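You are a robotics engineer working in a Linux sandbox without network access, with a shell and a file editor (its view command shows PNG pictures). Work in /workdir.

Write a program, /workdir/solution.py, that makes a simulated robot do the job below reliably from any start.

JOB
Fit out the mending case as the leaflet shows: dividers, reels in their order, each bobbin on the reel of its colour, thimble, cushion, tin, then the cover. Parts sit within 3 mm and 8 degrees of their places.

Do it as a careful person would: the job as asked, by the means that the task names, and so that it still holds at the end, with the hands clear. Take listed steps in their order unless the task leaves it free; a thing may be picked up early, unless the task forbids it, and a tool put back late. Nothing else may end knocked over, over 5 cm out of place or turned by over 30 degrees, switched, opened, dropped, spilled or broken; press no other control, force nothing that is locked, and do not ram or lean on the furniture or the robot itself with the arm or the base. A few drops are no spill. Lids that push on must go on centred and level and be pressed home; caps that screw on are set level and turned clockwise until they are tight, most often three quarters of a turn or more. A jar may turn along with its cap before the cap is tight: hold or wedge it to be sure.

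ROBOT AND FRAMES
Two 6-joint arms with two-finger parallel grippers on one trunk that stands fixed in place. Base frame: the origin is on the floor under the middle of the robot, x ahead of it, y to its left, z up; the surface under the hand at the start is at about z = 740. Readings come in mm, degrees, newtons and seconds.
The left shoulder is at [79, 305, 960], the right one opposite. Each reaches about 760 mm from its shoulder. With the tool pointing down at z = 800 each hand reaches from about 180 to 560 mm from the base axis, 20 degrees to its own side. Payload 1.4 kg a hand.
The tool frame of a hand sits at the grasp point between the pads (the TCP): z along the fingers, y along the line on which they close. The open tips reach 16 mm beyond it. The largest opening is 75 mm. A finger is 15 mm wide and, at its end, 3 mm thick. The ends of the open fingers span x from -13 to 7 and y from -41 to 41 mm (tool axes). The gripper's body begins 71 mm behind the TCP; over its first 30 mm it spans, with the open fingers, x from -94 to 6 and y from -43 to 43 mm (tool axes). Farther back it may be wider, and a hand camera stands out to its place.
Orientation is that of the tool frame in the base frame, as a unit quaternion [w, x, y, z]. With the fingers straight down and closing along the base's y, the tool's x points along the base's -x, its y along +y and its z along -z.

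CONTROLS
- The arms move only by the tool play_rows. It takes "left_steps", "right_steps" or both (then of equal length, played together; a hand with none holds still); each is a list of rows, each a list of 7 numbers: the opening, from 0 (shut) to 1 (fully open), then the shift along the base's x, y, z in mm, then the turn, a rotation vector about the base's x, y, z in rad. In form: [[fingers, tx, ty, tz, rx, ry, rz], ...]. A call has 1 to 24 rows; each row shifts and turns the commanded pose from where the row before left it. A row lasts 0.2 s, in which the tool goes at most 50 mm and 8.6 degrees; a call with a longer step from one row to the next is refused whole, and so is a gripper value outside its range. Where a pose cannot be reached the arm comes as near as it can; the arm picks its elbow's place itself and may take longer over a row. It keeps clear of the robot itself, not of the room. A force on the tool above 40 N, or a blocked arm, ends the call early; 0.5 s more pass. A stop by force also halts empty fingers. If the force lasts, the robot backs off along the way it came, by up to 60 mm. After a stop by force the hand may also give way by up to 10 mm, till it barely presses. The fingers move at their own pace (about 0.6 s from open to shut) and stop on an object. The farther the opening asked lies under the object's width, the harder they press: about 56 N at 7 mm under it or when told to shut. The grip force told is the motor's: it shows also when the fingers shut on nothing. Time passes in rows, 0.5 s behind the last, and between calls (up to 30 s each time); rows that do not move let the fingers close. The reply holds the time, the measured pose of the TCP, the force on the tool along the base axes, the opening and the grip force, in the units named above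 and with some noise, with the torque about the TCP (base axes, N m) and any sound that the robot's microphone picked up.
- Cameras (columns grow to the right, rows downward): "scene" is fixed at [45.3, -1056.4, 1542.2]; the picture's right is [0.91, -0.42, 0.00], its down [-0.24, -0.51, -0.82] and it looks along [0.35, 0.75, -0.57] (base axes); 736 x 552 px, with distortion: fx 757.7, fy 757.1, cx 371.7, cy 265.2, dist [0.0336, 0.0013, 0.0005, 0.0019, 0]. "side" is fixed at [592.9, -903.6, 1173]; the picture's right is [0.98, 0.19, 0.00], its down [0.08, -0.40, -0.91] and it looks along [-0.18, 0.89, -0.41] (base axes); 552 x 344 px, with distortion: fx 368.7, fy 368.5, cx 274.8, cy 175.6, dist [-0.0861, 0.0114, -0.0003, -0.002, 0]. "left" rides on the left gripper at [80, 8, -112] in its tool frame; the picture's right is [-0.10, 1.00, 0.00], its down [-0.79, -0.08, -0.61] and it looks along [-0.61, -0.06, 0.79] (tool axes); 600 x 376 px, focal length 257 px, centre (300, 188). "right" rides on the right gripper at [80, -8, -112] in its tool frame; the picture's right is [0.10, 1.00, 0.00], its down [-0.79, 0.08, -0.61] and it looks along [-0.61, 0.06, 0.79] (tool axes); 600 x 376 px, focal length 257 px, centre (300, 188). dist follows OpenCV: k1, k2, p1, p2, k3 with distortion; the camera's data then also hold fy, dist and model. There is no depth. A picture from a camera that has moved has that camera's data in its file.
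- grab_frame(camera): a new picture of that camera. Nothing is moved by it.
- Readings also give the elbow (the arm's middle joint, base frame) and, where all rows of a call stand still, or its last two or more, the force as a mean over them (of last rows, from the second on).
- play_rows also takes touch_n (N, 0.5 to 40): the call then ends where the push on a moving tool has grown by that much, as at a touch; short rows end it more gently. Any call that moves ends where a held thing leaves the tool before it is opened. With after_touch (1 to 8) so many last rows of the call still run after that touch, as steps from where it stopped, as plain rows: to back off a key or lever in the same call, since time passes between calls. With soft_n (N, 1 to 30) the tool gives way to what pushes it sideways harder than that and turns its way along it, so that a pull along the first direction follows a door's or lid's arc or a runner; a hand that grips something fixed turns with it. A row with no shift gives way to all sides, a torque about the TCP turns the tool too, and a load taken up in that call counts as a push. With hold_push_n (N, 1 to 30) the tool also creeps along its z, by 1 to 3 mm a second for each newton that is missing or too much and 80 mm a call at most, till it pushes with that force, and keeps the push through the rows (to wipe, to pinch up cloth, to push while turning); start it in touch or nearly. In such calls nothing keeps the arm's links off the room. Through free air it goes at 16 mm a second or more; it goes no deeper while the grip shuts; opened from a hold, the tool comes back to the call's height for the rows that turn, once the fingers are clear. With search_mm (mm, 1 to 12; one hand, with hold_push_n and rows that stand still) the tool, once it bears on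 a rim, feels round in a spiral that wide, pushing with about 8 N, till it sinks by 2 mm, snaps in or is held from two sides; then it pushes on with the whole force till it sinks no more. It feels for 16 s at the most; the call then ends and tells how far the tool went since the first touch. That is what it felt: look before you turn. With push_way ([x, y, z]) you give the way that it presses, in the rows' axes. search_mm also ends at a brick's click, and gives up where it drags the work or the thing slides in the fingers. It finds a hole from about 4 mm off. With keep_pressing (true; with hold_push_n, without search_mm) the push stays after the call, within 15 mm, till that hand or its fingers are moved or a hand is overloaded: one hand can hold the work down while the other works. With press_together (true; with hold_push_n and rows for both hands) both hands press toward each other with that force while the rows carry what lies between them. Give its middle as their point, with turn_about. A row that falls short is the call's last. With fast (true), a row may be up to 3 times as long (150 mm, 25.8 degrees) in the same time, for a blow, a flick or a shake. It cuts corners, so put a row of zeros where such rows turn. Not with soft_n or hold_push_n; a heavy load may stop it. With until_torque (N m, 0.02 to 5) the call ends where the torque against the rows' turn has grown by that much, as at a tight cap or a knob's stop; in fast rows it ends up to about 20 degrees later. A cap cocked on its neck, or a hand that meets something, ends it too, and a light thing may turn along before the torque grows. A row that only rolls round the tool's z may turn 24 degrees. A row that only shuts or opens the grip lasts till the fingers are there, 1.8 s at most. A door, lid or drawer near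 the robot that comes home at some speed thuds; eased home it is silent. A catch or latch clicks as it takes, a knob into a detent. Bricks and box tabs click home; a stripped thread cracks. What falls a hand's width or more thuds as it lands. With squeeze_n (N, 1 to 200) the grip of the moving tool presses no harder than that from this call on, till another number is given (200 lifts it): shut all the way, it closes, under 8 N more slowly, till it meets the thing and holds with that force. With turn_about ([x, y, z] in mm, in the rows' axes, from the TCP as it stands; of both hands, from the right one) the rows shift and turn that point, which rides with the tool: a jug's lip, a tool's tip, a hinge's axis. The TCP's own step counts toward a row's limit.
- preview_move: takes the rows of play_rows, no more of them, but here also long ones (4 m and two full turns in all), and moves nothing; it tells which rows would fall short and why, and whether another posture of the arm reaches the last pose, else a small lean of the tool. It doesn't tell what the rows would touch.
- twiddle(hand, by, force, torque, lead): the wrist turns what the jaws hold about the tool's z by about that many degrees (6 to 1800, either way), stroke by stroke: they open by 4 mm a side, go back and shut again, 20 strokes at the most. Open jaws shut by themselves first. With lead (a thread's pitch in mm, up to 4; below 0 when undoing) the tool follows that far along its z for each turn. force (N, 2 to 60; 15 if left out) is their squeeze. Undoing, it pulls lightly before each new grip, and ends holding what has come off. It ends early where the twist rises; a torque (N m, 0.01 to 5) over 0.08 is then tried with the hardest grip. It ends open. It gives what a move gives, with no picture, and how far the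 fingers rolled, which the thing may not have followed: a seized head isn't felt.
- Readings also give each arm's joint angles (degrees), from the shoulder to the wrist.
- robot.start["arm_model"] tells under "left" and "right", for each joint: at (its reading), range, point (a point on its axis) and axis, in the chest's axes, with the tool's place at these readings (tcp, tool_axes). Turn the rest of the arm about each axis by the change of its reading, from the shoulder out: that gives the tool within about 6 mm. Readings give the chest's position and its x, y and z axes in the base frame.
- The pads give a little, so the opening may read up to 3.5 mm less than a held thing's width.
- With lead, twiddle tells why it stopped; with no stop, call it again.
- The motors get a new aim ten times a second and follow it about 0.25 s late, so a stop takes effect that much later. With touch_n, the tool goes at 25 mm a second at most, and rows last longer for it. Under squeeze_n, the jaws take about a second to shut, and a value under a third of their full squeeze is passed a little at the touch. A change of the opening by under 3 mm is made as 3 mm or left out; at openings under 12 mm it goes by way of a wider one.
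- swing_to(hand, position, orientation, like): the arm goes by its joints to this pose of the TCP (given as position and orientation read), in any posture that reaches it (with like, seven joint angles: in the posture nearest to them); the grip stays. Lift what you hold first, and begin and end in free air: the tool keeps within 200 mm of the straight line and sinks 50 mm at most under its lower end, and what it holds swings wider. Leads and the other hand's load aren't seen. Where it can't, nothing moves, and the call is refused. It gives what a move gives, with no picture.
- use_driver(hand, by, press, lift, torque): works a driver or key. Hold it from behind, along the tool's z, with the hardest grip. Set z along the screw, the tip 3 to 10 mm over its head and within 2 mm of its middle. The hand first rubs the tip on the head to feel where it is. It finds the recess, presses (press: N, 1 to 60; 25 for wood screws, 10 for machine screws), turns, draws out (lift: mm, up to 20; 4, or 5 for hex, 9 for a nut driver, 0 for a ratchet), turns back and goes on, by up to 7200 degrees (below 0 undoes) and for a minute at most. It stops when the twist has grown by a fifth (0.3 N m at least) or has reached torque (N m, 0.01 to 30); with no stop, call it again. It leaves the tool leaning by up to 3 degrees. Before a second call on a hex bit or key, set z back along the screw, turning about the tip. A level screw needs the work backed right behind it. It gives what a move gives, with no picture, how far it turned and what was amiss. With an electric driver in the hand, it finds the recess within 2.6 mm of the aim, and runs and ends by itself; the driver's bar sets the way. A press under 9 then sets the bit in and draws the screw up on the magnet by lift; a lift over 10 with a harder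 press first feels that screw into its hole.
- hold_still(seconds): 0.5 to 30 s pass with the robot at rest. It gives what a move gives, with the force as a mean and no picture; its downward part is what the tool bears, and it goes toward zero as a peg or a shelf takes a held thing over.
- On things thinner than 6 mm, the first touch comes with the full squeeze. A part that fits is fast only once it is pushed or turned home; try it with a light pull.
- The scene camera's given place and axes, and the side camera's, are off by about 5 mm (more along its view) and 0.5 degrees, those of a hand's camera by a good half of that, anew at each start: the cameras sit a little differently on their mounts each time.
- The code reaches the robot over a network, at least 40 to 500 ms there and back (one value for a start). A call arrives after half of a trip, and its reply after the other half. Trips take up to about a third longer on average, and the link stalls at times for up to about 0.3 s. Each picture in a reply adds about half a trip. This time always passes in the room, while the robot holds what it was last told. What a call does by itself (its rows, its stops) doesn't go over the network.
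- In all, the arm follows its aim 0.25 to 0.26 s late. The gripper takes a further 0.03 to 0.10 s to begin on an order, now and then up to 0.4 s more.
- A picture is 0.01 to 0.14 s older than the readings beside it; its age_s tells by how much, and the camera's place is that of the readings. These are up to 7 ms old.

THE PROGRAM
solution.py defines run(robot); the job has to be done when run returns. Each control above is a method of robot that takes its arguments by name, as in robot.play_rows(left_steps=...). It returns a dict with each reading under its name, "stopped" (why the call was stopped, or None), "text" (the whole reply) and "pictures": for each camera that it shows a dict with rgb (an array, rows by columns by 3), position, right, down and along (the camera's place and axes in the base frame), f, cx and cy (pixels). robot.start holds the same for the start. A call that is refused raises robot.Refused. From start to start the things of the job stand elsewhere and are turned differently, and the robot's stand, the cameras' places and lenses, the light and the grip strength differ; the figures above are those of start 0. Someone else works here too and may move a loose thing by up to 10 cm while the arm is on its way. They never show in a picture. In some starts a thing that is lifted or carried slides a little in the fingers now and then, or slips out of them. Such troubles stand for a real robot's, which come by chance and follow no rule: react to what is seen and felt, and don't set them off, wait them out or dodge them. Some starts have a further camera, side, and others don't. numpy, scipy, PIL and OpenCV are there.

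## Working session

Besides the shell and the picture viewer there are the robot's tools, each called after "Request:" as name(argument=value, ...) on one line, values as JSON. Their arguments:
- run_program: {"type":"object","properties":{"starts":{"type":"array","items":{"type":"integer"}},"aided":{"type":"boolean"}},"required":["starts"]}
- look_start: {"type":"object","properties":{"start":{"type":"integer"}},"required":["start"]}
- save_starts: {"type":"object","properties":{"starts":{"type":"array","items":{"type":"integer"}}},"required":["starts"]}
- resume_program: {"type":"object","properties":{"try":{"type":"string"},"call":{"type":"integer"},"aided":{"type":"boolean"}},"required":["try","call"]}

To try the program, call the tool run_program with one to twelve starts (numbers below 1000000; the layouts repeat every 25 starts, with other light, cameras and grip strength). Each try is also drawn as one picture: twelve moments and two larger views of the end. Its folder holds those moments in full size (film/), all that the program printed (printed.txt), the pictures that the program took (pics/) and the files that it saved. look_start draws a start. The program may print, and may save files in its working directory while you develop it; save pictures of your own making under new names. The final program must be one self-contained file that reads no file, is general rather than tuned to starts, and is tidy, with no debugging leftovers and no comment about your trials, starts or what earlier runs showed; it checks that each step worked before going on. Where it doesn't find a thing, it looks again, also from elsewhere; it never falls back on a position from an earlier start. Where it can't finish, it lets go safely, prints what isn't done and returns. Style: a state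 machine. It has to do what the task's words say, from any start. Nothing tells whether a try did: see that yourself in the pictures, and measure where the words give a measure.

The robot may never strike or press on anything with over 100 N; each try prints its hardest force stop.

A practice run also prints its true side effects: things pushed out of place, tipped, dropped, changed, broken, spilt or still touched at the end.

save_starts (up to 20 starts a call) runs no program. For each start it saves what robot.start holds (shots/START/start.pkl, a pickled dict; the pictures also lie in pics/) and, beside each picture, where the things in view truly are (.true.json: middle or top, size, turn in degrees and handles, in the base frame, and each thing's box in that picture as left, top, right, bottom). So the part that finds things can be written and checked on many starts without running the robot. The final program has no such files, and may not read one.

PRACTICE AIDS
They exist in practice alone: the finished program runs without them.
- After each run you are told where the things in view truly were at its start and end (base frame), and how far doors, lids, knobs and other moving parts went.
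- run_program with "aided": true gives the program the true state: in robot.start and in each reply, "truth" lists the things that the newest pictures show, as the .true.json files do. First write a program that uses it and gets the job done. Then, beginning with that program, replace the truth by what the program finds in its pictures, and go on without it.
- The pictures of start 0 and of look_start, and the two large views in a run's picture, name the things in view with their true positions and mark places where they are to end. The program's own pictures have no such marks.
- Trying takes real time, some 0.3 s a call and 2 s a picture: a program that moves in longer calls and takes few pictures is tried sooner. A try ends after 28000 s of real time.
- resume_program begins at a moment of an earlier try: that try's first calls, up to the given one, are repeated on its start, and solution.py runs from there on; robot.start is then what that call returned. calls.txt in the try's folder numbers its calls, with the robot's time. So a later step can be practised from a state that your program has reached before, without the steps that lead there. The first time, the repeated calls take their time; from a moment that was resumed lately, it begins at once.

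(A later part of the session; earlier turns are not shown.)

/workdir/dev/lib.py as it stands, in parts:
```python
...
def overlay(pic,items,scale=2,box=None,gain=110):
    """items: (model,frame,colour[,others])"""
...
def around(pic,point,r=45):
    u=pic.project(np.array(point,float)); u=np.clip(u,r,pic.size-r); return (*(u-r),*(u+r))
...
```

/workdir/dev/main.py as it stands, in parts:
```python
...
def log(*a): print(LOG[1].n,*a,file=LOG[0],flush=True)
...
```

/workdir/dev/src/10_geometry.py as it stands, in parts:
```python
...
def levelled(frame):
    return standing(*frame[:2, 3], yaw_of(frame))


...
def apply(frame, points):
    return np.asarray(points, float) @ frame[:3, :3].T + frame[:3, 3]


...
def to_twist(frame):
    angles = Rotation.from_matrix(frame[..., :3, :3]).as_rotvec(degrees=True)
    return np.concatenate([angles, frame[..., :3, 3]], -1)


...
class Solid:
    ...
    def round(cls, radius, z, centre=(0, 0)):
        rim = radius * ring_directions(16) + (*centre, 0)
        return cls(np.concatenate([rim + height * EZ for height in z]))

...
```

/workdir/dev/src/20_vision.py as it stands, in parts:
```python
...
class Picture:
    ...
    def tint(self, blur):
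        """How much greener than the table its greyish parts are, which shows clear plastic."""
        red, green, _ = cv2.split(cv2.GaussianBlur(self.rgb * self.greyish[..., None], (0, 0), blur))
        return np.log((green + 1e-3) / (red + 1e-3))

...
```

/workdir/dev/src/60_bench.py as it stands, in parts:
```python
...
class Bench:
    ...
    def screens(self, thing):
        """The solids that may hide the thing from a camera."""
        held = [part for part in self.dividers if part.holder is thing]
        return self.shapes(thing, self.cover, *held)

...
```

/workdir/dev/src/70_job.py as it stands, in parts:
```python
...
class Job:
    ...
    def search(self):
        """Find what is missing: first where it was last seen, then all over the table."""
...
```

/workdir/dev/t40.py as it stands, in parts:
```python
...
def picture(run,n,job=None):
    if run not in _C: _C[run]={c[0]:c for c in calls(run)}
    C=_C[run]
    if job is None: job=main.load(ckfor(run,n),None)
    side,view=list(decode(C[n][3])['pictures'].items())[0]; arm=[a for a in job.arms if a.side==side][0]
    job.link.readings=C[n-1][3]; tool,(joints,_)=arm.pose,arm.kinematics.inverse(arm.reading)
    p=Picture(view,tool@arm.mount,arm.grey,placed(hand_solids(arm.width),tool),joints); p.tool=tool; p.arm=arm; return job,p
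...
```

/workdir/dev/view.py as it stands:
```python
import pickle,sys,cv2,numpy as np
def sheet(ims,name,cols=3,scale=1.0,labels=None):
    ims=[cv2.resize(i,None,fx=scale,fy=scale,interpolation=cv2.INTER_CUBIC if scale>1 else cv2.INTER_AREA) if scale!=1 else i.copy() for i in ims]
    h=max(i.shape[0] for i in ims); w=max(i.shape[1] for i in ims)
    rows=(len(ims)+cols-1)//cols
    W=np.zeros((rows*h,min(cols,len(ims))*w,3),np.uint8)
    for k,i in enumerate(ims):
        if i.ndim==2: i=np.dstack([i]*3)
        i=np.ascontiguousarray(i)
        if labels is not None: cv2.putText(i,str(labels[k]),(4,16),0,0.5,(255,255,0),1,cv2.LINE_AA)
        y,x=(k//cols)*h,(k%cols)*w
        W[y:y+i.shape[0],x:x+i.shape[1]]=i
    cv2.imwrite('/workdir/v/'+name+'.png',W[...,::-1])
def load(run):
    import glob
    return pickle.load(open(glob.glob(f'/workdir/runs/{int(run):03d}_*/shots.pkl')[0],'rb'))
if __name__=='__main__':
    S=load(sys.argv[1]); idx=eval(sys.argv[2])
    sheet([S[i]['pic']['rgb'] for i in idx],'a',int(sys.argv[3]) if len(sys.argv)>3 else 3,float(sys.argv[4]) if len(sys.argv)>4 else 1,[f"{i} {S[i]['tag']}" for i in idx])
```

```bash
cd /workdir/dev/src; cat 70_job.py; cat ../main.py ../t40.py ../ed.py ../build.py ../lg.sh
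```

```text
# ---------------------------------------------------------------- the job

State = enum.Enum("State", "CALIBRATE SEARCH PLAN PULL_CASE PICK SET_DOWN SEAT CHECK TAKE_OUT "
                           "RECOVER FINISH DONE")

# Views as (swivel, tilt, distance), and the points of the table to look at as (x, y, tilt).
CALIBRATION_VIEWS = ((0, 5, 260), (55, 0, 260), (25, 25, 280), (-25, 25, 280), (-55, 0, 260),
                     (0, 30, 380))
TABLE_POINTS = ((660, 100, 15), (660, 290, 15), (660, 480, 15), (480, 480, 5), (480, 290, 5),
                (480, 100, 5), (300, 100, 0), (300, 290, 0), (300, 480, 0))
CHECK_VIEWS = (None, (45, 15, 200), (-45, 15, 200), (0, 15, 240))
PLANS_PER_PART, SETBACKS_PER_PART, RESEATINGS = 40, 10, 2
SEATED_WITHIN = 4.3


class Job:
    """The state machine. Each state is the method of its name, which returns the next state."""

    def __init__(self, robot):
        self.link = Link(robot)
        self.arms = [Arm(self.link, "right"), Arm(self.link, "left")]
        self.bench = Bench(self.arms)
        self.case = self.bench.case
        self.calibrated, self.station, self.move, self.pull = False, None, None, None
        self.last_seen, self.confirmed = {}, set()
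        self.plans, self.setbacks = collections.Counter(), collections.Counter()
        self.attempts, self.doubts = collections.Counter(), collections.Counter()
        self.unchecked, self.grip_spoilt = False, False

    def run(self):
        state = State.CALIBRATE
        while state is not State.DONE:
            state = self.step(state)

    def step(self, state):
        try:
            return getattr(self, state.name.lower())()
        except Setback as setback:
            print(f"{state.name}: {setback}")
            stage = len(self.bench.left_to_do())
            self.setbacks[stage] += 1
            if self.setbacks[stage] > SETBACKS_PER_PART + 2:
                return self.report()
            giving_up = self.setbacks[stage] > SETBACKS_PER_PART
            return State.FINISH if giving_up else State.RECOVER

    # ---- states

    def calibrate(self):
        """Learn each arm's errors from several views of the case."""
        calibration, landmark = Calibration(self.arms), None
        for arm in self.arms:
            for least_support, place in ((0.85, (400, 250)), (0.75, (330, 450)), (0.6, (500, 150))):
                if arm.find_fingers(least_support):
                    break
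                self.look_at(arm, place * np.array([1, arm.sign]), 0, 0, 340)
            else:
                raise Setback(f"the {arm.side} hand's camera does not show its fingers")
        for arm in self.arms:
            self.glimpse_case(arm)
            views = 0
            for view in CALIBRATION_VIEWS:
                picture = self.look_at(arm, self.case.pose[:2, 3], *view)
                before, fit = self.case.pose, self.case.fit_roughly(picture)
                if not fit:
                    self.glimpse_case(arm)
                    continue
                if landmark is None or views and norm(difference(before, fit.pose)[3:5]) > 25:
                    landmark = calibration.new_landmark(fit.pose)
                calibration.add(landmark, arm, picture, fit)
                calibration.solve()
                self.case.put(standing(*calibration.landmarks[landmark]))
                views += 1
            if views < 4:
                raise Setback(f"the {arm.side} hand saw too little of the case")
        self.calibrated = True
        return State.SEARCH

    def search(self):
        """Find what is missing: first where it was last seen, then all over the table."""
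        bench = self.bench
        for pictures in self.ways_to_look():
            for thing in bench.missing():
                if thing.find(pictures, bench.screens(thing)):
                    was = self.last_seen.pop(thing, None)
                    if was is not None and thing in bench.parts and norm(was - thing.pose[:2, 3]) < 8:
                        self.confirmed.add(thing)
            if not bench.missing():
                if bench.area is None:
                    bench.mark_area()
                return State.PLAN
        raise Setback("not found: " + ", ".join(thing.name for thing in bench.missing()))

    def plan(self):
        bench = self.bench
        if not self.calibrated:
            return State.CALIBRATE
        if bench.missing():
            return State.SEARCH
        if self.unchecked:
            return State.CHECK
        if not bench.left_to_do():
            return State.FINISH
        due = bench.left_to_do()[0]
        self.plans[due] += 1
        if self.plans[due] > PLANS_PER_PART:
            raise Setback(f"there is no headway with the {due.name}")
        for part in (arm.load for arm in self.arms if arm.load):
            if part is due and not self.grip_spoilt:
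                return self.begin(part, bench.plan_next(part))
            return self.begin(part, bench.plan_stopover(part, self.case.pose[None]))
        if self.station is None or norm(difference(self.station, self.case.pose)) > 12:
            path = bench.plan_station()
            if path is not None:
                loose = bench.loose_parts()
                for part in itertools.compress(loose, bench.in_the_way(path, loose)):
                    return self.begin(part, bench.plan_stopover(part, path))
                self.pull = bench.plan_pull(path)
                return State.PULL_CASE
            self.station = self.case.pose
        return self.begin(due, bench.plan_next(due))

    def pull_case(self):
        """Slide the case over the table by one of its walls."""
        _, arm, grip, path = self.pull
        self.take_hold(arm, self.case, grip)
        for stop in np.array_split(path[1:], len(path) // 6 + 1):
            arm.glide(stop[-1] @ grip, 10)
            self.case.put(arm.pose @ inv(grip))
            self.measure(self.case, arm.look())
            if norm(difference(stop[-1], self.case.pose) * (2, 2, 2, 1, 1, 1)) > 22:
                break
        self.let_go(arm, self.case)
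        self.measure(self.case, arm.look())
        return State.PLAN

    def pick(self):
        _, arm, part, source, grip, _, seating = self.move
        if arm.load is not part:
            part.put(source, part.holder)
            self.take_hold(arm, part, grip)
            slide = to_twist(inv(arm.pose) @ part.pose @ grip) * (0, 1, 0, 1, 0, 1)
            part.put(arm.pose @ from_twist(slide) @ inv(grip), arm)
            arm.load, self.grip_spoilt = part, False
            arm.glide(arm.raised(arm.pose, 12), 6)
            arm.glide(arm.raised(arm.pose, 25), 13)
            self.measure_load(arm, arm.look())
        return State.SEAT if seating else State.SET_DOWN

    def set_down(self):
        _, arm, part, _, _, spot, _ = self.move
        self.go(arm, arm.raised(spot @ inv(part.local), 30))
        self.measure_load(arm, arm.look())
        arm.glide(shifted(spot, 8 * EZ) @ inv(part.local), 12)
        arm.glide(shifted(spot, -(4 if self.grip_spoilt else 1.5) * EZ) @ inv(part.local), 4)
        part.put(levelled(part.pose))
        self.let_go(arm, part)
        self.measure(part, arm.look())
        return State.PLAN

    def seat(self):
        """Lower the part into its place, watching the case from the hand that holds the part."""
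        _, arm, part, _, _, seat, _ = self.move
        self.go(arm, self.holding_at(shifted(seat, part.approach * EZ)))
        for _ in range(part.tries_per_grip):
            picture = arm.look()
            self.measure(self.case, picture)
            self.measure_load(arm, picture)
            offset = part.offsets[self.attempts[part] % len(part.offsets)]
            over_entry, *stages = seat @ standing(*offset, 0) @ part.way_in()
            self.line_up(over_entry)
            self.attempts[part] += 1
            if self.lower(stages):
                arm.glide(arm.pose)
                part.put(self.case.pose @ seat, self.case)
                self.unchecked = True
                self.let_go(arm, part)
                return State.CHECK
            self.draw_out()
        self.grip_spoilt = True
        raise Setback(f"the {part.name} does not go in")

    def check(self):
        """See that the part sits where it should, now that the hand has let go."""
        _, arm, part, *_ = self.move
        case_seen = False
        for view in CHECK_VIEWS:
            picture = self.look_at(arm, part.pose[:2, 3], *view) if view else arm.look()
            if self.case.follow(picture, self.bench.screens(self.case)):
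                case_seen = True
                if part.sits(picture, self.bench.screens(part)):
                    print(f"in place: {part.name}")
                    self.unchecked = False
                    return State.PLAN
        if not case_seen:
            self.lose(self.case)
            raise Setback("the case is not where it was")
        self.unchecked = False
        self.doubts[part] += 1
        print(f"not seen in its place: {part.name}")
        return State.TAKE_OUT if self.doubts[part] <= RESEATINGS else State.PLAN

    def take_out(self):
        """Take a part that doesn't sit right out again, with the grip that let go of it."""
        _, arm, part, _, grip, _, _ = self.move
        self.go(arm, arm.raised(part.pose @ grip, 60))
        self.measure(self.case, arm.look())
        arm.settle(arm.raised(part.pose @ grip, HOVER), [PINCH], 1.3, 2)
        arm.settle(part.pose @ grip, [PINCH], 1.3, 2)
        arm.set_jaws(0, squeeze_n=part.squeeze)
        if not self.grips(arm, part):
            self.lose(part)
            raise Setback(f"the {part.name} is not in the case")
        part.put(arm.pose @ inv(grip), arm)
        arm.load, self.grip_spoilt = part, True
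        self.draw_out()
        return State.PLAN

    def recover(self):
        """Take stock of what the hands hold, and bring them up into free air."""
        for arm in self.arms:
            if arm.load and not self.grips(arm, arm.load):
                self.lose(arm.load)
                arm.load = None
            if not arm.load and arm.opening == 0:
                arm.set_jaws(max(arm.width + 10, 20))
            rise = TABLE + 125 - arm.pose[2, 3]
            if rise > 5:
                arm.glide(arm.raised(arm.pose, rise), 15)
        return State.PLAN

    def finish(self):
        """Put down what is still held, and take the hands away."""
        for arm in self.arms:
            if arm.load:
                self.begin(arm.load, self.bench.plan_stopover(arm.load, self.case.pose[None]))
                self.set_down()
        for arm in self.arms:
            arm.travel(arm.rest, self.bench.obstacles(arm))
        return self.report()

    def report(self):
        doubtful = [part for part, count in self.doubts.items() if count > RESEATINGS]
        names = [part.name for part in (*doubtful, *self.bench.left_to_do())]
        print("not done: " + ", ".join(names) if names else "the case is fitted out")
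        return State.DONE

    # ---- looking

    def go(self, arm, target):
        """Move an arm, once the other one is out of the way."""
        for other in self.arms:
            if other is not arm and norm(difference(other.pose, other.rest)[3:]) > 40:
                other.travel(other.rest, self.bench.obstacles(other))
        arm.travel(target, self.bench.obstacles(arm))

    def look_at(self, arm, place, swivel, tilt, distance):
        point, obstacles = np.array([*place, TABLE]), self.bench.obstacles(arm)
        self.go(arm, arm.viewpoint(point, obstacles, swivel, tilt, distance))
        return arm.look()

    def glimpse_case(self, arm):
        """Find the case roughly, with an arm whose errors aren't known yet."""
        for place in ((540, 40), (680, 40), (400, 40), (540, 240 * arm.sign)):
            picture = self.look_at(arm, place, 0, 10, 340)
            fits = [self.case.fit_roughly(picture, guess)
                    for guess in self.case.guesses([picture], ())]
            if any(fits):
                best = max(filter(None, fits), key=lambda fit: fit.count * fit.support ** 4)
                self.case.put(levelled(best.pose))
                return
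        raise Setback("the case is not in sight")

    def ways_to_look(self):
        """Ever wider sets of pictures to search in."""
        for place in list(self.last_seen.values()):
            arm = min(self.arms, key=lambda arm: arm.reach_to(np.r_[place, 0]) + 150 * bool(arm.load))
            yield [self.look_at(arm, place, swivel, 15, 280) for swivel in (-25, 25)]
        for swivel, back in ((0, 0), (30, 60), (-30, -60)):
            yield [self.look_at(arm, (x - back, y * arm.sign), swivel, tilt, 280)
                   for arm in self.arms[::-1] for x, y, tilt in TABLE_POINTS]

    def lose(self, thing):
        self.last_seen[thing] = thing.pose[:2, 3]
        thing.put(None)

    def measure(self, thing, picture):
        """Measure a thing anew; one that was just confirmed from elsewhere needn't show well."""
        if not thing.follow(picture, self.bench.screens(thing)) and thing not in self.confirmed:
            self.lose(self.bench.rack if thing.holder is self.bench.rack else thing)
            raise Setback(f"the {thing.name} is not where it was")

    def feel_load(self, arm):
        if not self.grips(arm, arm.load):
            raise Setback(f"the {arm.load.name} has slipped out")

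    def measure_load(self, arm, picture):
        self.feel_load(arm)
        arm.load.follow_in_hand(picture, self.bench.screens(arm.load))

    # ---- handling

    def begin(self, part, move):
        if not move:
            self.station = None
            raise Setback(f"no way was found to move the {part.name}")
        self.move = move
        return State.PICK

    @staticmethod
    def grips(arm, thing):
        return thing.width - min(4.5, 0.6 * thing.width) < arm.width < thing.width + 2.5

    def take_hold(self, arm, thing, grip):
        arm.set_jaws(thing.opening)
        self.go(arm, arm.raised(thing.pose @ grip, 70))
        for rise, tries in ((HOVER, 0), (0, 2)):
            before = thing.pose
            self.measure(thing, arm.look())
            if norm(difference(before, thing.pose)[3:]) > 15:
                raise Setback(f"the {thing.name} has been moved")
            arm.settle(arm.raised(thing.pose @ grip, rise), [PINCH], 1.3, tries)
        self.confirmed.discard(thing)
        arm.set_jaws(0, squeeze_n=thing.squeeze)
        if not self.grips(arm, thing):
            raise Setback(f"the fingers missed the {thing.name}")

    def let_go(self, arm, thing):
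        arm.set_jaws(thing.release)
        arm.load = None
        arm.glide(arm.raised(arm.pose, 15), 8)
        arm.glide(arm.raised(arm.pose, 50), 25)

    def holding_at(self, aim):
        """The tool's pose that holds the part at an aim in the case's frame."""
        return self.case.pose @ aim @ inv(self.move.part.local)

    def height_over(self, aim):
        return apply(inv(self.case.pose), self.move.part.pose[:3, 3])[2] - aim[2, 3]

    def sight(self, aim):
        """How far the held part is out of line with an aim in the case."""
        arm, part = self.move.arm, self.move.part
        self.measure(self.case, arm.look())
        self.feel_load(arm)
        off = apply(inv(self.case.pose @ aim) @ part.pose, part.contacts) - part.contacts
        return norm(off[:, :2], axis=1).max()

    def line_up(self, aim):
        """Bring the part to the aim, as nearly in line as the joints' friction allows."""
        arm, part = self.move.arm, self.move.part
        for allowed in (1.0, 1.3, 1.6):
            arm.settle(self.holding_at(aim), apply(part.local, part.contacts), allowed, 3)
            if self.sight(aim) < allowed + 0.3:
                return

    def lower(self, stages):
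        """Lower the part into its seat by stages; False if it catches on the way."""
        _, arm, part, _, _, seat, _ = self.move
        for stage in stages:
            arm.glide(self.holding_at(stage), 4)
            if stage[2, 3] > seat[2, 3] and self.height_over(stage) > 0.4 * part.nudge:
                return False
        self.sight(seat)
        return self.height_over(seat) < SEATED_WITHIN

    def draw_out(self):
        _, arm, part, _, _, seat, _ = self.move
        arm.glide(shifted(arm.pose, (part.approach - self.height_over(seat)) * EZ), 8)


def run(robot):
    Job(robot).run()
"""dev wrapper: records, logs, checkpoints"""
import lib,os,time,json,builtins
from lib import *
from rec import Recorder
LOG=[None,None]
def log(*a): print(LOG[1].n,*a,file=LOG[0],flush=True)
def wrap_(cls,name,after):
    f=getattr(cls,name)
    def g(self,*a,**k):
        r=f(self,*a,**k); after(self,r,*a,**k); return r
    setattr(cls,name,g)
def afit(self,r,picture,guess,others,reaches,*a):
    if JOB[0] and JOB[0].state!=State.SEARCH: log('   fit',self.name,len(reaches),f'{r.support:.2f} {r.count:.0f}',to_twist(inv(guess)@r.pose).round(1))
JOB=[None]
wrap_(Thing,'fit',afit)
wrap_(Job,'sight',lambda s,r,aim:log('  sight',round(r,1),to_twist(inv(s.case.pose@aim)@s.move.part.pose).round(1),'F',s.move.arm.sensed('ft_force'),'w',s.move.arm.width))
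wrap_(Job,'lower',lambda s,r,aim:log('  lower',r,to_twist(inv(s.case.pose@s.move.target)@s.move.part.pose).round(1),'F',s.move.arm.sensed('ft_force')))
wrap_(Job,'take_hold',lambda s,r,arm,t,g:log('  hold',t.name,difference(t.pose@g,arm.pose).round(1),'F',arm.sensed('ft_force'),'w',arm.width))
wrap_(Thing,'put',lambda s,r,f,h=None:log('   found',s.name,f[:3,3].round(1),round(yaw_of(f),1)) if f is not None and JOB[0] and JOB[0].state==State.SEARCH else None)
def say(*a):
    log('PRINT',*a)
    if not str(a[0]).startswith('in place'): builtins.print(LOG[1].n,*a)
lib.print=say
def save(job,name):
    r=job.link.robot; rd=job.link.readings; job.link.robot=None; job.link.readings={k:v for k,v in rd.items() if k!='pictures'}
    pickle.dump(job,open(name,'wb')); job.link.robot=r; job.link.readings=rd
def load(path,robot):
    job=pickle.load(open(path,'rb')); job.link.robot=robot
    fresh=Bench(job.arms)
    for k,v in dict(plans=collections.Counter(),attempts=collections.Counter(),doubts=collections.Counter(),unchecked=False,grip_spoilt=False).items(): job.__dict__.setdefault(k,v)
    job.bench.dividers=job.bench.case.dividers=job.bench.parts[:4]
    for a in job.arms:
        if not hasattr(a,'aim'): a.aim=a.reading
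    for old,new in zip(job.bench.things,fresh.things):
        for k,v in new.__dict__.items():
            if k not in('holder','local','dividers') and not(k in DYNAMIC and k in old.__dict__): old.__dict__[k]=v
    return job
DYNAMIC=('gripped','lying')
def drive(job,state,until=None,cks=True):
    JOB[0]=job
    while state is not State.DONE:
        job.state=state; m=job.move
        extra=''
        if state==State.PICK: extra=f'{m.part.name} {m.arm.side} tilt {tilt_of(m.grip):.0f} cost {m.cost:.0f} from {m.source[:2,3].round()} yaw {yaw_of(m.source):.0f} to {m.target[:2,3].round()} yaw {yaw_of(m.target):.0f} seat {m.seating}'
        if state==State.PULL_CASE: p=job.pull; extra=f'{p.arm.side} {p.grip[:3,3].round()} tilt {tilt_of(p.grip):.0f} {p.path[0][:2,3].round()} by {difference(p.path[0],p.path[-1]).round()}'
        log('STATE',state.name,extra,f't={job.link.readings["time"]:.0f} cpu={time.process_time():.0f}')
        if cks: os.makedirs('ck',exist_ok=True); save(job,f'ck/{LOG[1].n}_{state.name}.pk')
        if until and until(job,state): return
        state=job.step(state)
def run(robot):
    cfg=json.load(open('/workdir/dev/cfg.json')); ck=cfg.get('ck')
    LOG[0]=open('log.txt','w'); LOG[1]=robot=Recorder(robot,int(os.path.basename(ck).split('_')[0]) if ck else 0)
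    until=eval('lambda job,state:'+cfg.get('until','False'))
    try:
        if ck: job=load(ck,robot); drive(job,job.state,until)
        else: drive(Job(robot),State.CALIBRATE,until)
    except Exception as e:
        import traceback; log(traceback.format_exc()); builtins.print('CRASH',repr(e))
"""replay a run from a checkpoint and collect the pictures as the job saw them"""
from lib import *
import main,glob,os
from rec import *
def ckfor(run,n):
    fs=sorted(glob.glob(rundir(run)+'/ck/*.pk'),key=lambda f:(int(os.path.basename(f).split('_')[0]),os.path.getmtime(f)))
    return [f for f in fs if int(os.path.basename(f).split('_')[0])<n][-1]
def replay(run,n,stop=10**9):
    f=ckfor(run,n); r=Replay(run,stop,int(os.path.basename(f).split('_')[0])); return r,main.load(f,r)
_C={}
def picture(run,n,job=None):
    if run not in _C: _C[run]={c[0]:c for c in calls(run)}
    C=_C[run]
    if job is None: job=main.load(ckfor(run,n),None)
    side,view=list(decode(C[n][3])['pictures'].items())[0]; arm=[a for a in job.arms if a.side==side][0]
    job.link.readings=C[n-1][3]; tool,(joints,_)=arm.pose,arm.kinematics.inverse(arm.reading)
    p=Picture(view,tool@arm.mount,arm.grey,placed(hand_solids(arm.width),tool),joints); p.tool=tool; p.arm=arm; return job,p
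def traced(run,n0,n1):
    """replay from the checkpoint before n0 with the old sources' logic; yields nothing, use hooks"""
def sub(f,a,b):
    import glob
    p=glob.glob(f'/workdir/dev/src/{f}*')[0]; s=open(p).read(); assert s.count(a)==1,(f,s.count(a),a); open(p,'w').write(s.replace(a,b))
def cut(f,start,end,new):
    import glob
    p=glob.glob(f'/workdir/dev/src/{f}*')[0]; s=open(p).read(); assert s.count(start)==1,(f,s.count(start),start)
    i=s.index(start); j=s.index(end,i+1) if end else len(s); open(p,'w').write(s[:i]+new+s[j:])
"""python build.py final|dev"""
import glob,sys
if sys.argv[1]=='final':
    s='\n\n'.join(open(f).read() for f in sorted(glob.glob('/workdir/dev/src/*.py')))
    open('/workdir/solution.py','w').write(s)
    print(len(s.splitlines()),'lines; long:',[i+1 for i,l in enumerate(s.splitlines()) if len(l)>100])
else:
    open('/workdir/solution.py','w').write("import sys\nsys.path.insert(0,'/workdir/dev')\nfrom main import run\n")
#!/bin/bash
# lg.sh run start from to [grep -v pattern]
awk -v a=$3 -v b=$4 '$1>=a && $1<=b' /workdir/runs/0$1_start$2/log.txt | grep -v -E "${5:-zzz}" | sed -E 's/ +/ /g; s/\[ /[/g; s/-0\. /0 /g; s/ 0\. / 0 /g; s/ cpu=.*//' | cut -c1-118
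```

```bash
cd /workdir; dev/lg.sh 22 12 785 830 "STATE PLAN|fit case"; echo; dev/lg.sh 22 17 945 975 "STATE PLAN|fit case"; for s in 10 11 13 14 15 16 18; do grep -E "STATE PICK cover|hold cover" runs/022_start$s/log.txt | sed -E 's/ +/ /g' | cut -c1-150; done
```

```text
787 sight 0.8 [-0.1 0.2 0 0.8 0.1 -0.6] F [-0.5 0.8 1.3] w 32.9
787 lower True [-0.1 0.2 0 0.8 0.1 -0.6] F [-0.5 0.8 1.3]
791 STATE CHECK t=875
793 fit tin 3 0.83 91 [-0.4 0.7 0 0.3 0 -0.7]
793 PRINT in place: tin
793 STATE PICK cover left tilt 60 cost 106 from [745. 402.] yaw -68 to [620. 280.] yaw -135 seat False t=876
798 fit cover 5 0.36 36 [0. 0 -0.1 2.3 3. 0.2]
801 fit cover 5 0.40 65 [0. 0 -1.2 1.8 -0.7 0.1]
803 PRINT PICK: the fingers missed the cover
803 STATE RECOVER t=891
805 STATE PICK cover left tilt 60 cost 106 from [749. 399.] yaw -69 to [620. 280.] yaw -135 seat False t=893
809 fit cover 5 0.36 36 [0. 0 -0.7 1.2 6. 0.4]
812 fit cover 5 0.44 71 [0. 0 0.2 0.2 3.4 0.2]
815 PRINT PICK: the fingers missed the cover
815 STATE RECOVER t=903
817 STATE PICK cover left tilt 60 cost 107 from [758. 401.] yaw -70 to [620. 280.] yaw -135 seat False t=905
821 fit cover 5 0.29 30 [0. 0 0.4 -0.6 6.5 0.5]
824 fit cover 5 0.45 72 [0. 0 -0.5 -0.1 1. 0.5]
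826 PRINT PICK: the fingers missed the cover
826 STATE RECOVER t=914
828 STATE PICK cover left tilt 65 cost 108 from [765. 404.] yaw -70 to [620. 280.] yaw -135 seat False t=917

947 STATE CHECK t=1220
949 fit tin 3 0.83 91 [-0.2 0.2 0 -0.1 0.1 -0.5]
949 PRINT in place: tin
949 STATE PICK cover left tilt 70 cost 425 from [799. 291.] yaw -102 to [700. 220.] yaw -120 seat False t=1221
953 fit cover 5 0.44 40 [0 0 -0.4 0.4 -1.8 -0.5]
956 fit cover 5 0.83 96 [-0.2 0.2 -1.5 -1. -0.7 -1.5]
959 PRINT PICK: the fingers missed the cover
959 STATE RECOVER t=1236
961 STATE PICK cover left tilt 70 cost 424 from [797. 292.] yaw -104 to [700. 220.] yaw -120 seat False t=1239
965 fit cover 5 0.16 15 [0. 0 -0.4 -2.7 -0.4 0.2]
965 fit cover 5 0.16 15 [0. 0 -0.4 -2.8 -0.4 0.2]
965 PRINT PICK: the cover is not where it was
965 STATE RECOVER t=1244
965 STATE SEARCH t=1244
971 found cover [832. 285. 740.] 64.0
971 PRINT PLAN: no way was found to move the cover
971 STATE RECOVER t=1252
971 PRINT PLAN: no way was found to move the cover
971 STATE RECOVER t=1252
971 PRINT PLAN: no way was found to move the cover
971 STATE RECOVER t=1252
971 PRINT PLAN: no way was found to move the cover
971 STATE RECOVER t=1252
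971 PRINT PLAN: no way was found to move the cover
971 STATE RECOVER t=1252
684 STATE PICK cover left tilt 55 cost 90 from [724. 483.] yaw -22 to [600. 180.] yaw -75 seat False t=932 cpu=49
694 hold cover [-0.1 0.1 0.2 0.1 -0.8 0.2] F [1.1 0.2 1.1] w 23.8
708 STATE PICK cover left tilt 25 cost 14 from [596. 178.] yaw -76 to [0. 0.] yaw 180 seat True t=971 cpu=52
718 hold cover [ 0.2 0.1 -0.2 0.4 -0.7 -0.9] F [2.2 0.3 1.3] w 24.8
706 STATE PICK cover left tilt 50 cost 98 from [721. 282.] yaw -28 to [620. 220.] yaw -105 seat False t=881 cpu=55
716 hold cover [ 0. -0.1 -0.2 -0. 0.8 2. ] F [ 2.5 -1.5 1.5] w 25.0
730 STATE PICK cover left tilt 25 cost 20 from [619. 221.] yaw -106 to [0. 0.] yaw 180 seat True t=916 cpu=56
739 hold cover [ 0.1 0.2 0. -0.5 0.2 -0.5] F [-8.6 1.5 0.1] w 24.8
815 STATE PICK cover left tilt 35 cost 77 from [646. 420.] yaw 0 to [580. 320.] yaw 60 seat False t=979 cpu=57
826 hold cover [-0. 0.2 0.1 0.5 -0. -0.7] F [-9.1 -2.3 0.8] w 25.1
840 STATE PICK cover left tilt 20 cost 9 from [581. 319.] yaw -120 to [0. 0.] yaw 180 seat True t=1011 cpu=57
850 hold cover [-0.1 -0. 0.3 0.3 1.4 0.2] F [-3.5 -0.7 -0.5] w 24.9
802 STATE PICK cover left tilt 40 cost 79 from [679. 396.] yaw -146 to [580. 260.] yaw -150 seat False t=1015 cpu=52
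814 hold cover [-0.1 -0. 0. -0.3 0.1 0.5] F [2.8 0.4 2.8] w 24.9
828 STATE PICK cover left tilt 20 cost 14 from [579. 261.] yaw 31 to [0. 0.] yaw 180 seat True t=1050 cpu=52
839 hold cover [ 0.1 -0.1 0.1 0.3 0.4 -0.5] F [ 4.8 -1.5 2.7] w 25.1
754 STATE PICK cover left tilt 50 cost 88 from [697. 450.] yaw -96 to [560. 200.] yaw 165 seat False t=984 cpu=56
765 hold cover [-0.1 0. 0. 0. -0.5 0.6] F [ 0.7 -1. 1.2] w 23.6
779 STATE PICK cover left tilt 15 cost 10 from [558. 198.] yaw -16 to [0. 0.] yaw 180 seat True t=1021 cpu=57
789 hold cover [-0. -0.1 0. 0. 0.1 0. ] F [-2.1 0.1 0. ] w 24.7
676 STATE PICK cover left tilt 40 cost 86 from [676. 444.] yaw -74 to [580. 260.] yaw -135 seat False t=728 cpu=46
687 STATE PICK cover left tilt 40 cost 84 from [670. 456.] yaw -74 to [580. 260.] yaw -135 seat False t=744 cpu=48
696 hold cover [-0.2 0.2 -0.4 -1.5 -0.4 -1.7] F [-5. -1.2 -0.3] w 25.0
710 STATE PICK cover left tilt 15 cost 14 from [577. 263.] yaw -135 to [0. 0.] yaw 0 seat True t=768 cpu=49
720 hold cover [-0.1 0.2 -0.1 -0.3 0.2 -1.1] F [-3.5 0.4 0. ] w 25.0
754 STATE PICK cover left tilt 45 cost 170 from [685. 438.] yaw -110 to [640. 300.] yaw -90 seat False t=1074 cpu=50
764 hold cover [-0.1 -0.1 -0.3 0.9 0.1 0.3] F [-1.7 -0.7 0.8] w 24.9
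778 STATE PICK cover left tilt 25 cost 53 from [638. 301.] yaw -91 to [0. 0.] yaw 180 seat True t=1112 cpu=51
788 hold cover [-0. -0.2 0.3 1.1 0.6 0.3] F [2.7 0.7 1.1] w 25.1
```

```bash
cd /workdir/dev; cat lib.py; cat > t60.py <<'E'
from lib import *
import t40
ims=[]
for run,ns in (('022_start12',(798,801)),('022_start17',(953,956))):
    for n in ns:
        job,p=t40.picture(run,n)
        c=job.bench.cover
        g=levelled(c.pose)
        f1=c.fit(p,g,job.bench.screens(c),NEAR)
        f2=c.fit(p,f1.pose,job.bench.screens(c),NEAR,(2,2,3,15,15,10))
        k=lambda fr: apply(inv(p.tool),apply(fr,76*EZ)).round(1)
        print(run,n,'eye z',(p.eye[2]-TABLE).round(),k(g),k(f1.pose),round(f1.support,2),k(f2.pose),round(f2.support,2),to_twist(inv(g)@f2.pose).round(1))
        t=p.tint(1.5); im=np.clip((t+0.03)/0.2,0,1)
        q=copy.copy(p); q.rgb=np.dstack([im]*3).astype(np.float32)*1.6
        ims+= [overlay(p,[(COVER,f1.pose,(255,0,0))],1.3),overlay(q,[(COVER,f1.pose,(255,0,0))],1.3)]
sheet(ims,2)
E
python t60.py
```

```text
import glob as _g,os as _o
for _f in sorted(_g.glob('/workdir/dev/src/*.py')): exec(compile(open(_f).read(),_f,'exec'))
import pickle
from view import sheet,load
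np.set_printoptions(precision=2,suppress=True,linewidth=200)
def campose(p):
    R=np.array([p['right'],p['down'],p['along']]).T
    return pose(p['position'],Rotation.from_matrix(R).as_matrix())
def overlay(pic,items,scale=2,box=None,gain=110):
    """items: (model,frame,colour[,others])"""
    if box is None: box=(0,0,*pic.size)
    x0,y0,x1,y1=[int(v) for v in box]; x0=max(x0,0); y0=max(y0,0)
    img=cv2.resize(np.clip(pic.rgb[y0:y1,x0:x1]*gain,0,255).astype(np.uint8),None,fx=scale,fy=scale,interpolation=cv2.INTER_CUBIC)
    for model,frame,col,*o in items:
        if isinstance(model,np.ndarray): P=apply(frame,model)
        else:
            e=model.edges_seen_from(apply(inv(frame),pic.eye)); P=apply(frame,e[:,0]); P=P[pic.shows(P,*o)]
        for u in (pic.project(P)-[x0,y0]+.5)*scale-.5:
            if np.abs(u).max()<1e4: cv2.circle(img,(int(u[0]*16),int(u[1]*16)),14,col,-1,cv2.LINE_AA,4)
    return img
def around(pic,point,r=45):
    u=pic.project(np.array(point,float)); u=np.clip(u,r,pic.size-r); return (*(u-r),*(u+r))
def param_fit(builder,G,keys,obs,reaches=(4,3,2,2,1.5),faint=.05,prior=.02):
    """obs: list of [pictures, pose, spread]; edges index must be stable under parameter changes"""
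    G=dict(G); G0=dict(G)
    for reach in reaches:
        m=builder(G); data=[]
        for o in obs:
            o.append(o[1]) if len(o)==3 else None
            o[1]=Fit(o[0],m,o[1],o[2],(reach,),faint=faint).pose
            d=[]
            for p in o[0]:
                eye=apply(inv(o[1]),p.eye); e=m.edges_seen_from(eye); e=e[p.shows(apply(o[1],e[:,0]))]
                if not len(e): continue
                u,n,s,_=find_edges(p,e,o[1],reach); k=s>faint/2
                dP=[]
                for key in keys:
                    g=dict(G); g[key]+=.01; m2=builder(g); m2.solids=[]; e2=m2.edges_seen_from(eye)
                    j=np.argmin(norm(e[:,None,0]-e2[None,:,0],axis=2)+norm(e[:,None,2]-e2[None,:,2],axis=2),1); x=(e2[j,0]-e[:,0])/.01; x[norm(x,axis=1)>5]=0; dP.append(x[k])
                d.append((p,e[k,0],u[k],n[k],np.minimum(1,s[k]/3/faint),np.array(dP)))
            data.append(d)
        def f(v):
            r=[(np.array([G[k]-G0[k] for k in keys])+v[:len(keys)])*prior]
            for i,(o,d) in enumerate(zip(obs,data)):
                T=o[1]@from_twist(v[len(keys)+6*i:][:6]); r.append(.3*to_twist(inv(o[3])@T)/o[2])
                for p,P,u,n,w,dP in d: r.append(((p.project(apply(T,P+np.tensordot(v[:len(keys)],dP,1)))-u)*n).sum(1)*w)
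            return np.concatenate(r)
        s=least_squares(f,np.zeros(len(keys)+6*len(obs)),loss='cauchy',f_scale=max(.4,reach/5),x_scale='jac',max_nfev=12)
        for k,x in zip(keys,s.x): G[k]+=x
        for i,o in enumerate(obs): o[1]=o[1]@from_twist(s.x[len(keys)+6*i:][:6])
    print('median',np.median(np.abs(s.fun)).round(3),{k:round(float(G[k]),2) for k in keys})
    return G
022_start12 798 eye z 141.0 [62.   0.1 48.3] [60.3 -2.2 50.8] 0.36 [56.2 -5.2 66.5] 0.6 [  0.3  -0.1  -0.7  -5.2 -18.2  -4.2]
022_start12 801 eye z 96.0 [25.2  2.7 22.8] [25.4 -0.9 21.9] 0.43 [23.9 -1.5 24.7] 0.44 [ 0.2 -0.7 -1.9 -3.2 -2.1  0.1]
022_start17 953 eye z 113.0 [65.5 -0.1 37.8] [66.6 -0.2 36.3] 0.44 [69.5 -0.  34.1] 0.61 [-1.3  0.4 -0.4 -1.3  3.1 -2.5]
022_start17 956 eye z 68.0 [24.  -0.9 21.2] [25.9 -0.2 20.6] 0.82 [24.2 -0.9 25.1] 0.83 [ 0.6 -0.2 -4.3  0.9 -2.7 -1.5]Traceback (most recent call last):
  File "/workdir/dev/t60.py", line 16, in <module>
    sheet(ims,2)
    ~~~~~^^^^^^^
  File "/workdir/dev/view.py", line 13, in sheet
    cv2.imwrite('/workdir/v/'+name+'.png',W[...,::-1])
                ~~~~~~~~~~~~~^~~~~
TypeError: can only concatenate str (not "int") to str
```

```bash
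cd /workdir/dev; cat view.py | head -20; sed -i 's/sheet(ims,2)/sheet(ims,"a",2)/' t60.py; python t60.py >/dev/null
```

```text
import pickle,sys,cv2,numpy as np
def sheet(ims,name,cols=3,scale=1.0,labels=None):
    ims=[cv2.resize(i,None,fx=scale,fy=scale,interpolation=cv2.INTER_CUBIC if scale>1 else cv2.INTER_AREA) if scale!=1 else i.copy() for i in ims]
    h=max(i.shape[0] for i in ims); w=max(i.shape[1] for i in ims)
    rows=(len(ims)+cols-1)//cols
    W=np.zeros((rows*h,min(cols,len(ims))*w,3),np.uint8)
    for k,i in enumerate(ims):
        if i.ndim==2: i=np.dstack([i]*3)
        i=np.ascontiguousarray(i)
        if labels is not None: cv2.putText(i,str(labels[k]),(4,16),0,0.5,(255,255,0),1,cv2.LINE_AA)
        y,x=(k//cols)*h,(k%cols)*w
        W[y:y+i.shape[0],x:x+i.shape[1]]=i
    cv2.imwrite('/workdir/v/'+name+'.png',W[...,::-1])
def load(run):
    import glob
    return pickle.load(open(glob.glob(f'/workdir/runs/{int(run):03d}_*/shots.pkl')[0],'rb'))
if __name__=='__main__':
    S=load(sys.argv[1]); idx=eval(sys.argv[2])
    sheet([S[i]['pic']['rgb'] for i in idx],'a',int(sys.argv[3]) if len(sys.argv)>3 else 3,float(sys.argv[4]) if len(sys.argv)>4 else 1,[f"{i} {S[i]['tag']}" for i in idx])
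```

View /workdir/v/a.png

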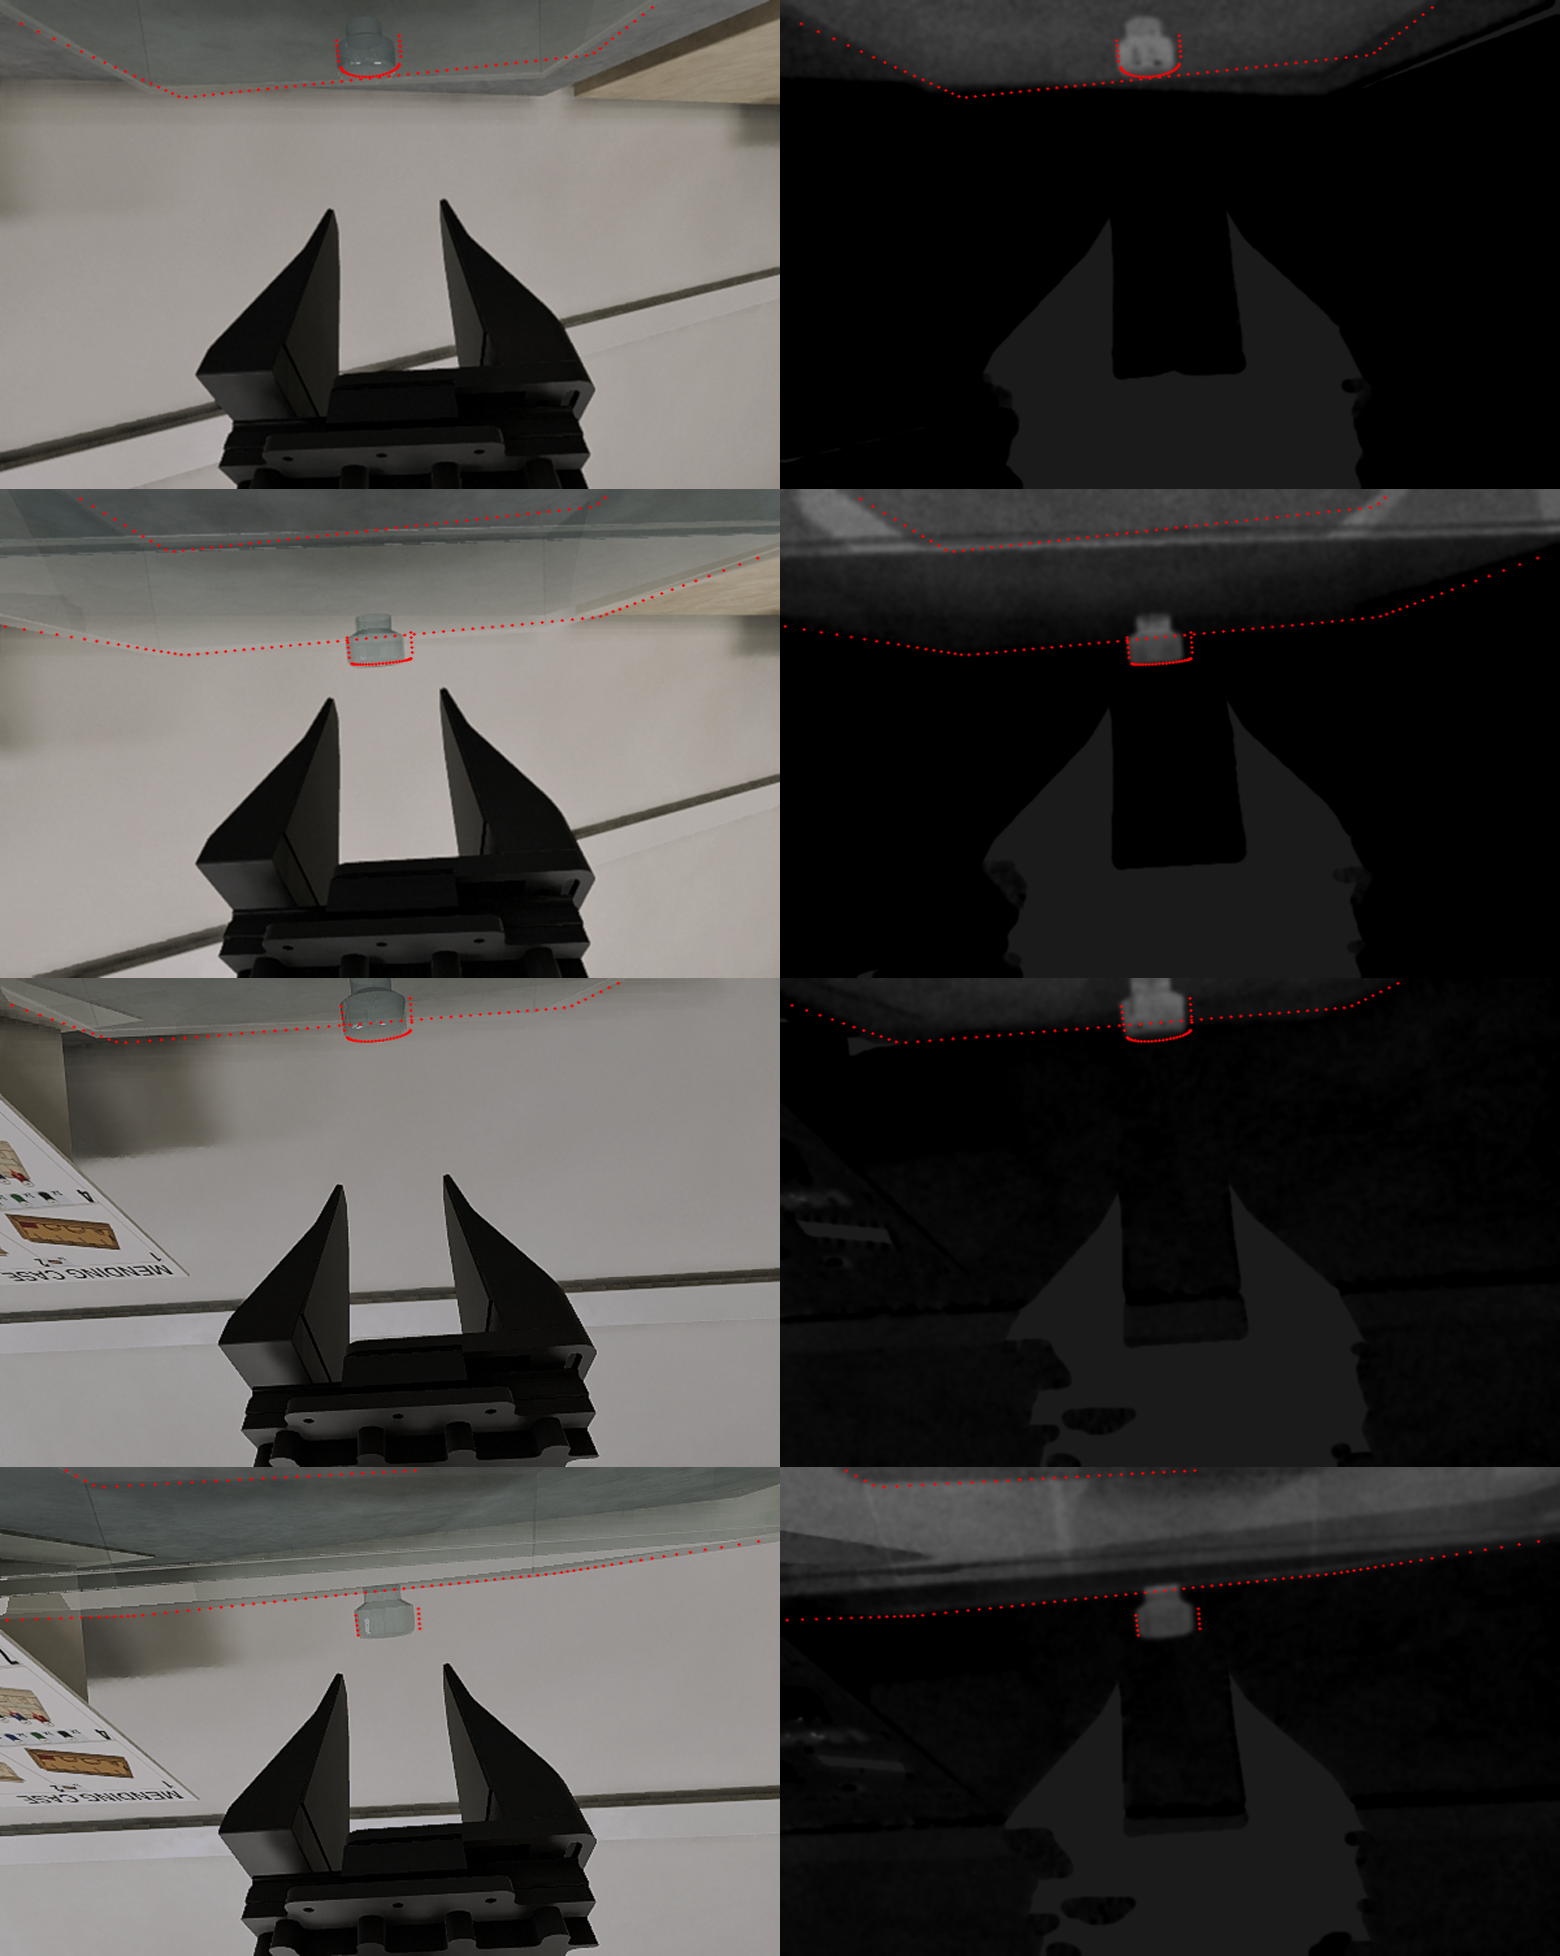

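```bash
cd /workdir/dev; cat > t61.py <<'E'
from lib import *
import t40,re
K=[]
for s in (10,11,12,13,14,15,16,17,18):
    run=f'022_start{s}'; on=False; cnt=0
    for l in open(f'/workdir/runs/{run}/log.txt'):
        if 'STATE PICK cover' in l: on=True; cnt=0; tilt=int(re.search(r'tilt (\d+)',l)[1]); seen=set()
        elif 'STATE' in l or 'hold cover' in l: on=False
        elif on and 'fit cover' in l:
            n=int(l.split()[0])
            if n not in seen and len([k for k in K if k[0]==run])<4: K.append((run,n,tilt)); seen.add(n)
out=[]
for run,n,tilt in K:
    job,p=t40.picture(run,n); c=job.bench.cover; o=job.bench.screens(c)
    f=c.fit(p,levelled(c.pose),o,WIDE)
    p.arm=None
    out.append((run,n,tilt,p,f.pose,f.support,o,levelled(c.pose)))
pickle.dump(out,open('cov61.pk','wb'))
ims=[overlay(p,[(COVER,f,(255,0,0))],2.6,around(p,apply(f,74*EZ),36)) for run,n,tilt,p,f,*_ in out]
sheet(ims,'a',8,1,[f'{o[0][-2:]} {o[1]} t{o[2]} {o[5]:.2f}' for o in out])
E
python t61.py
```

```text
(no output)
```

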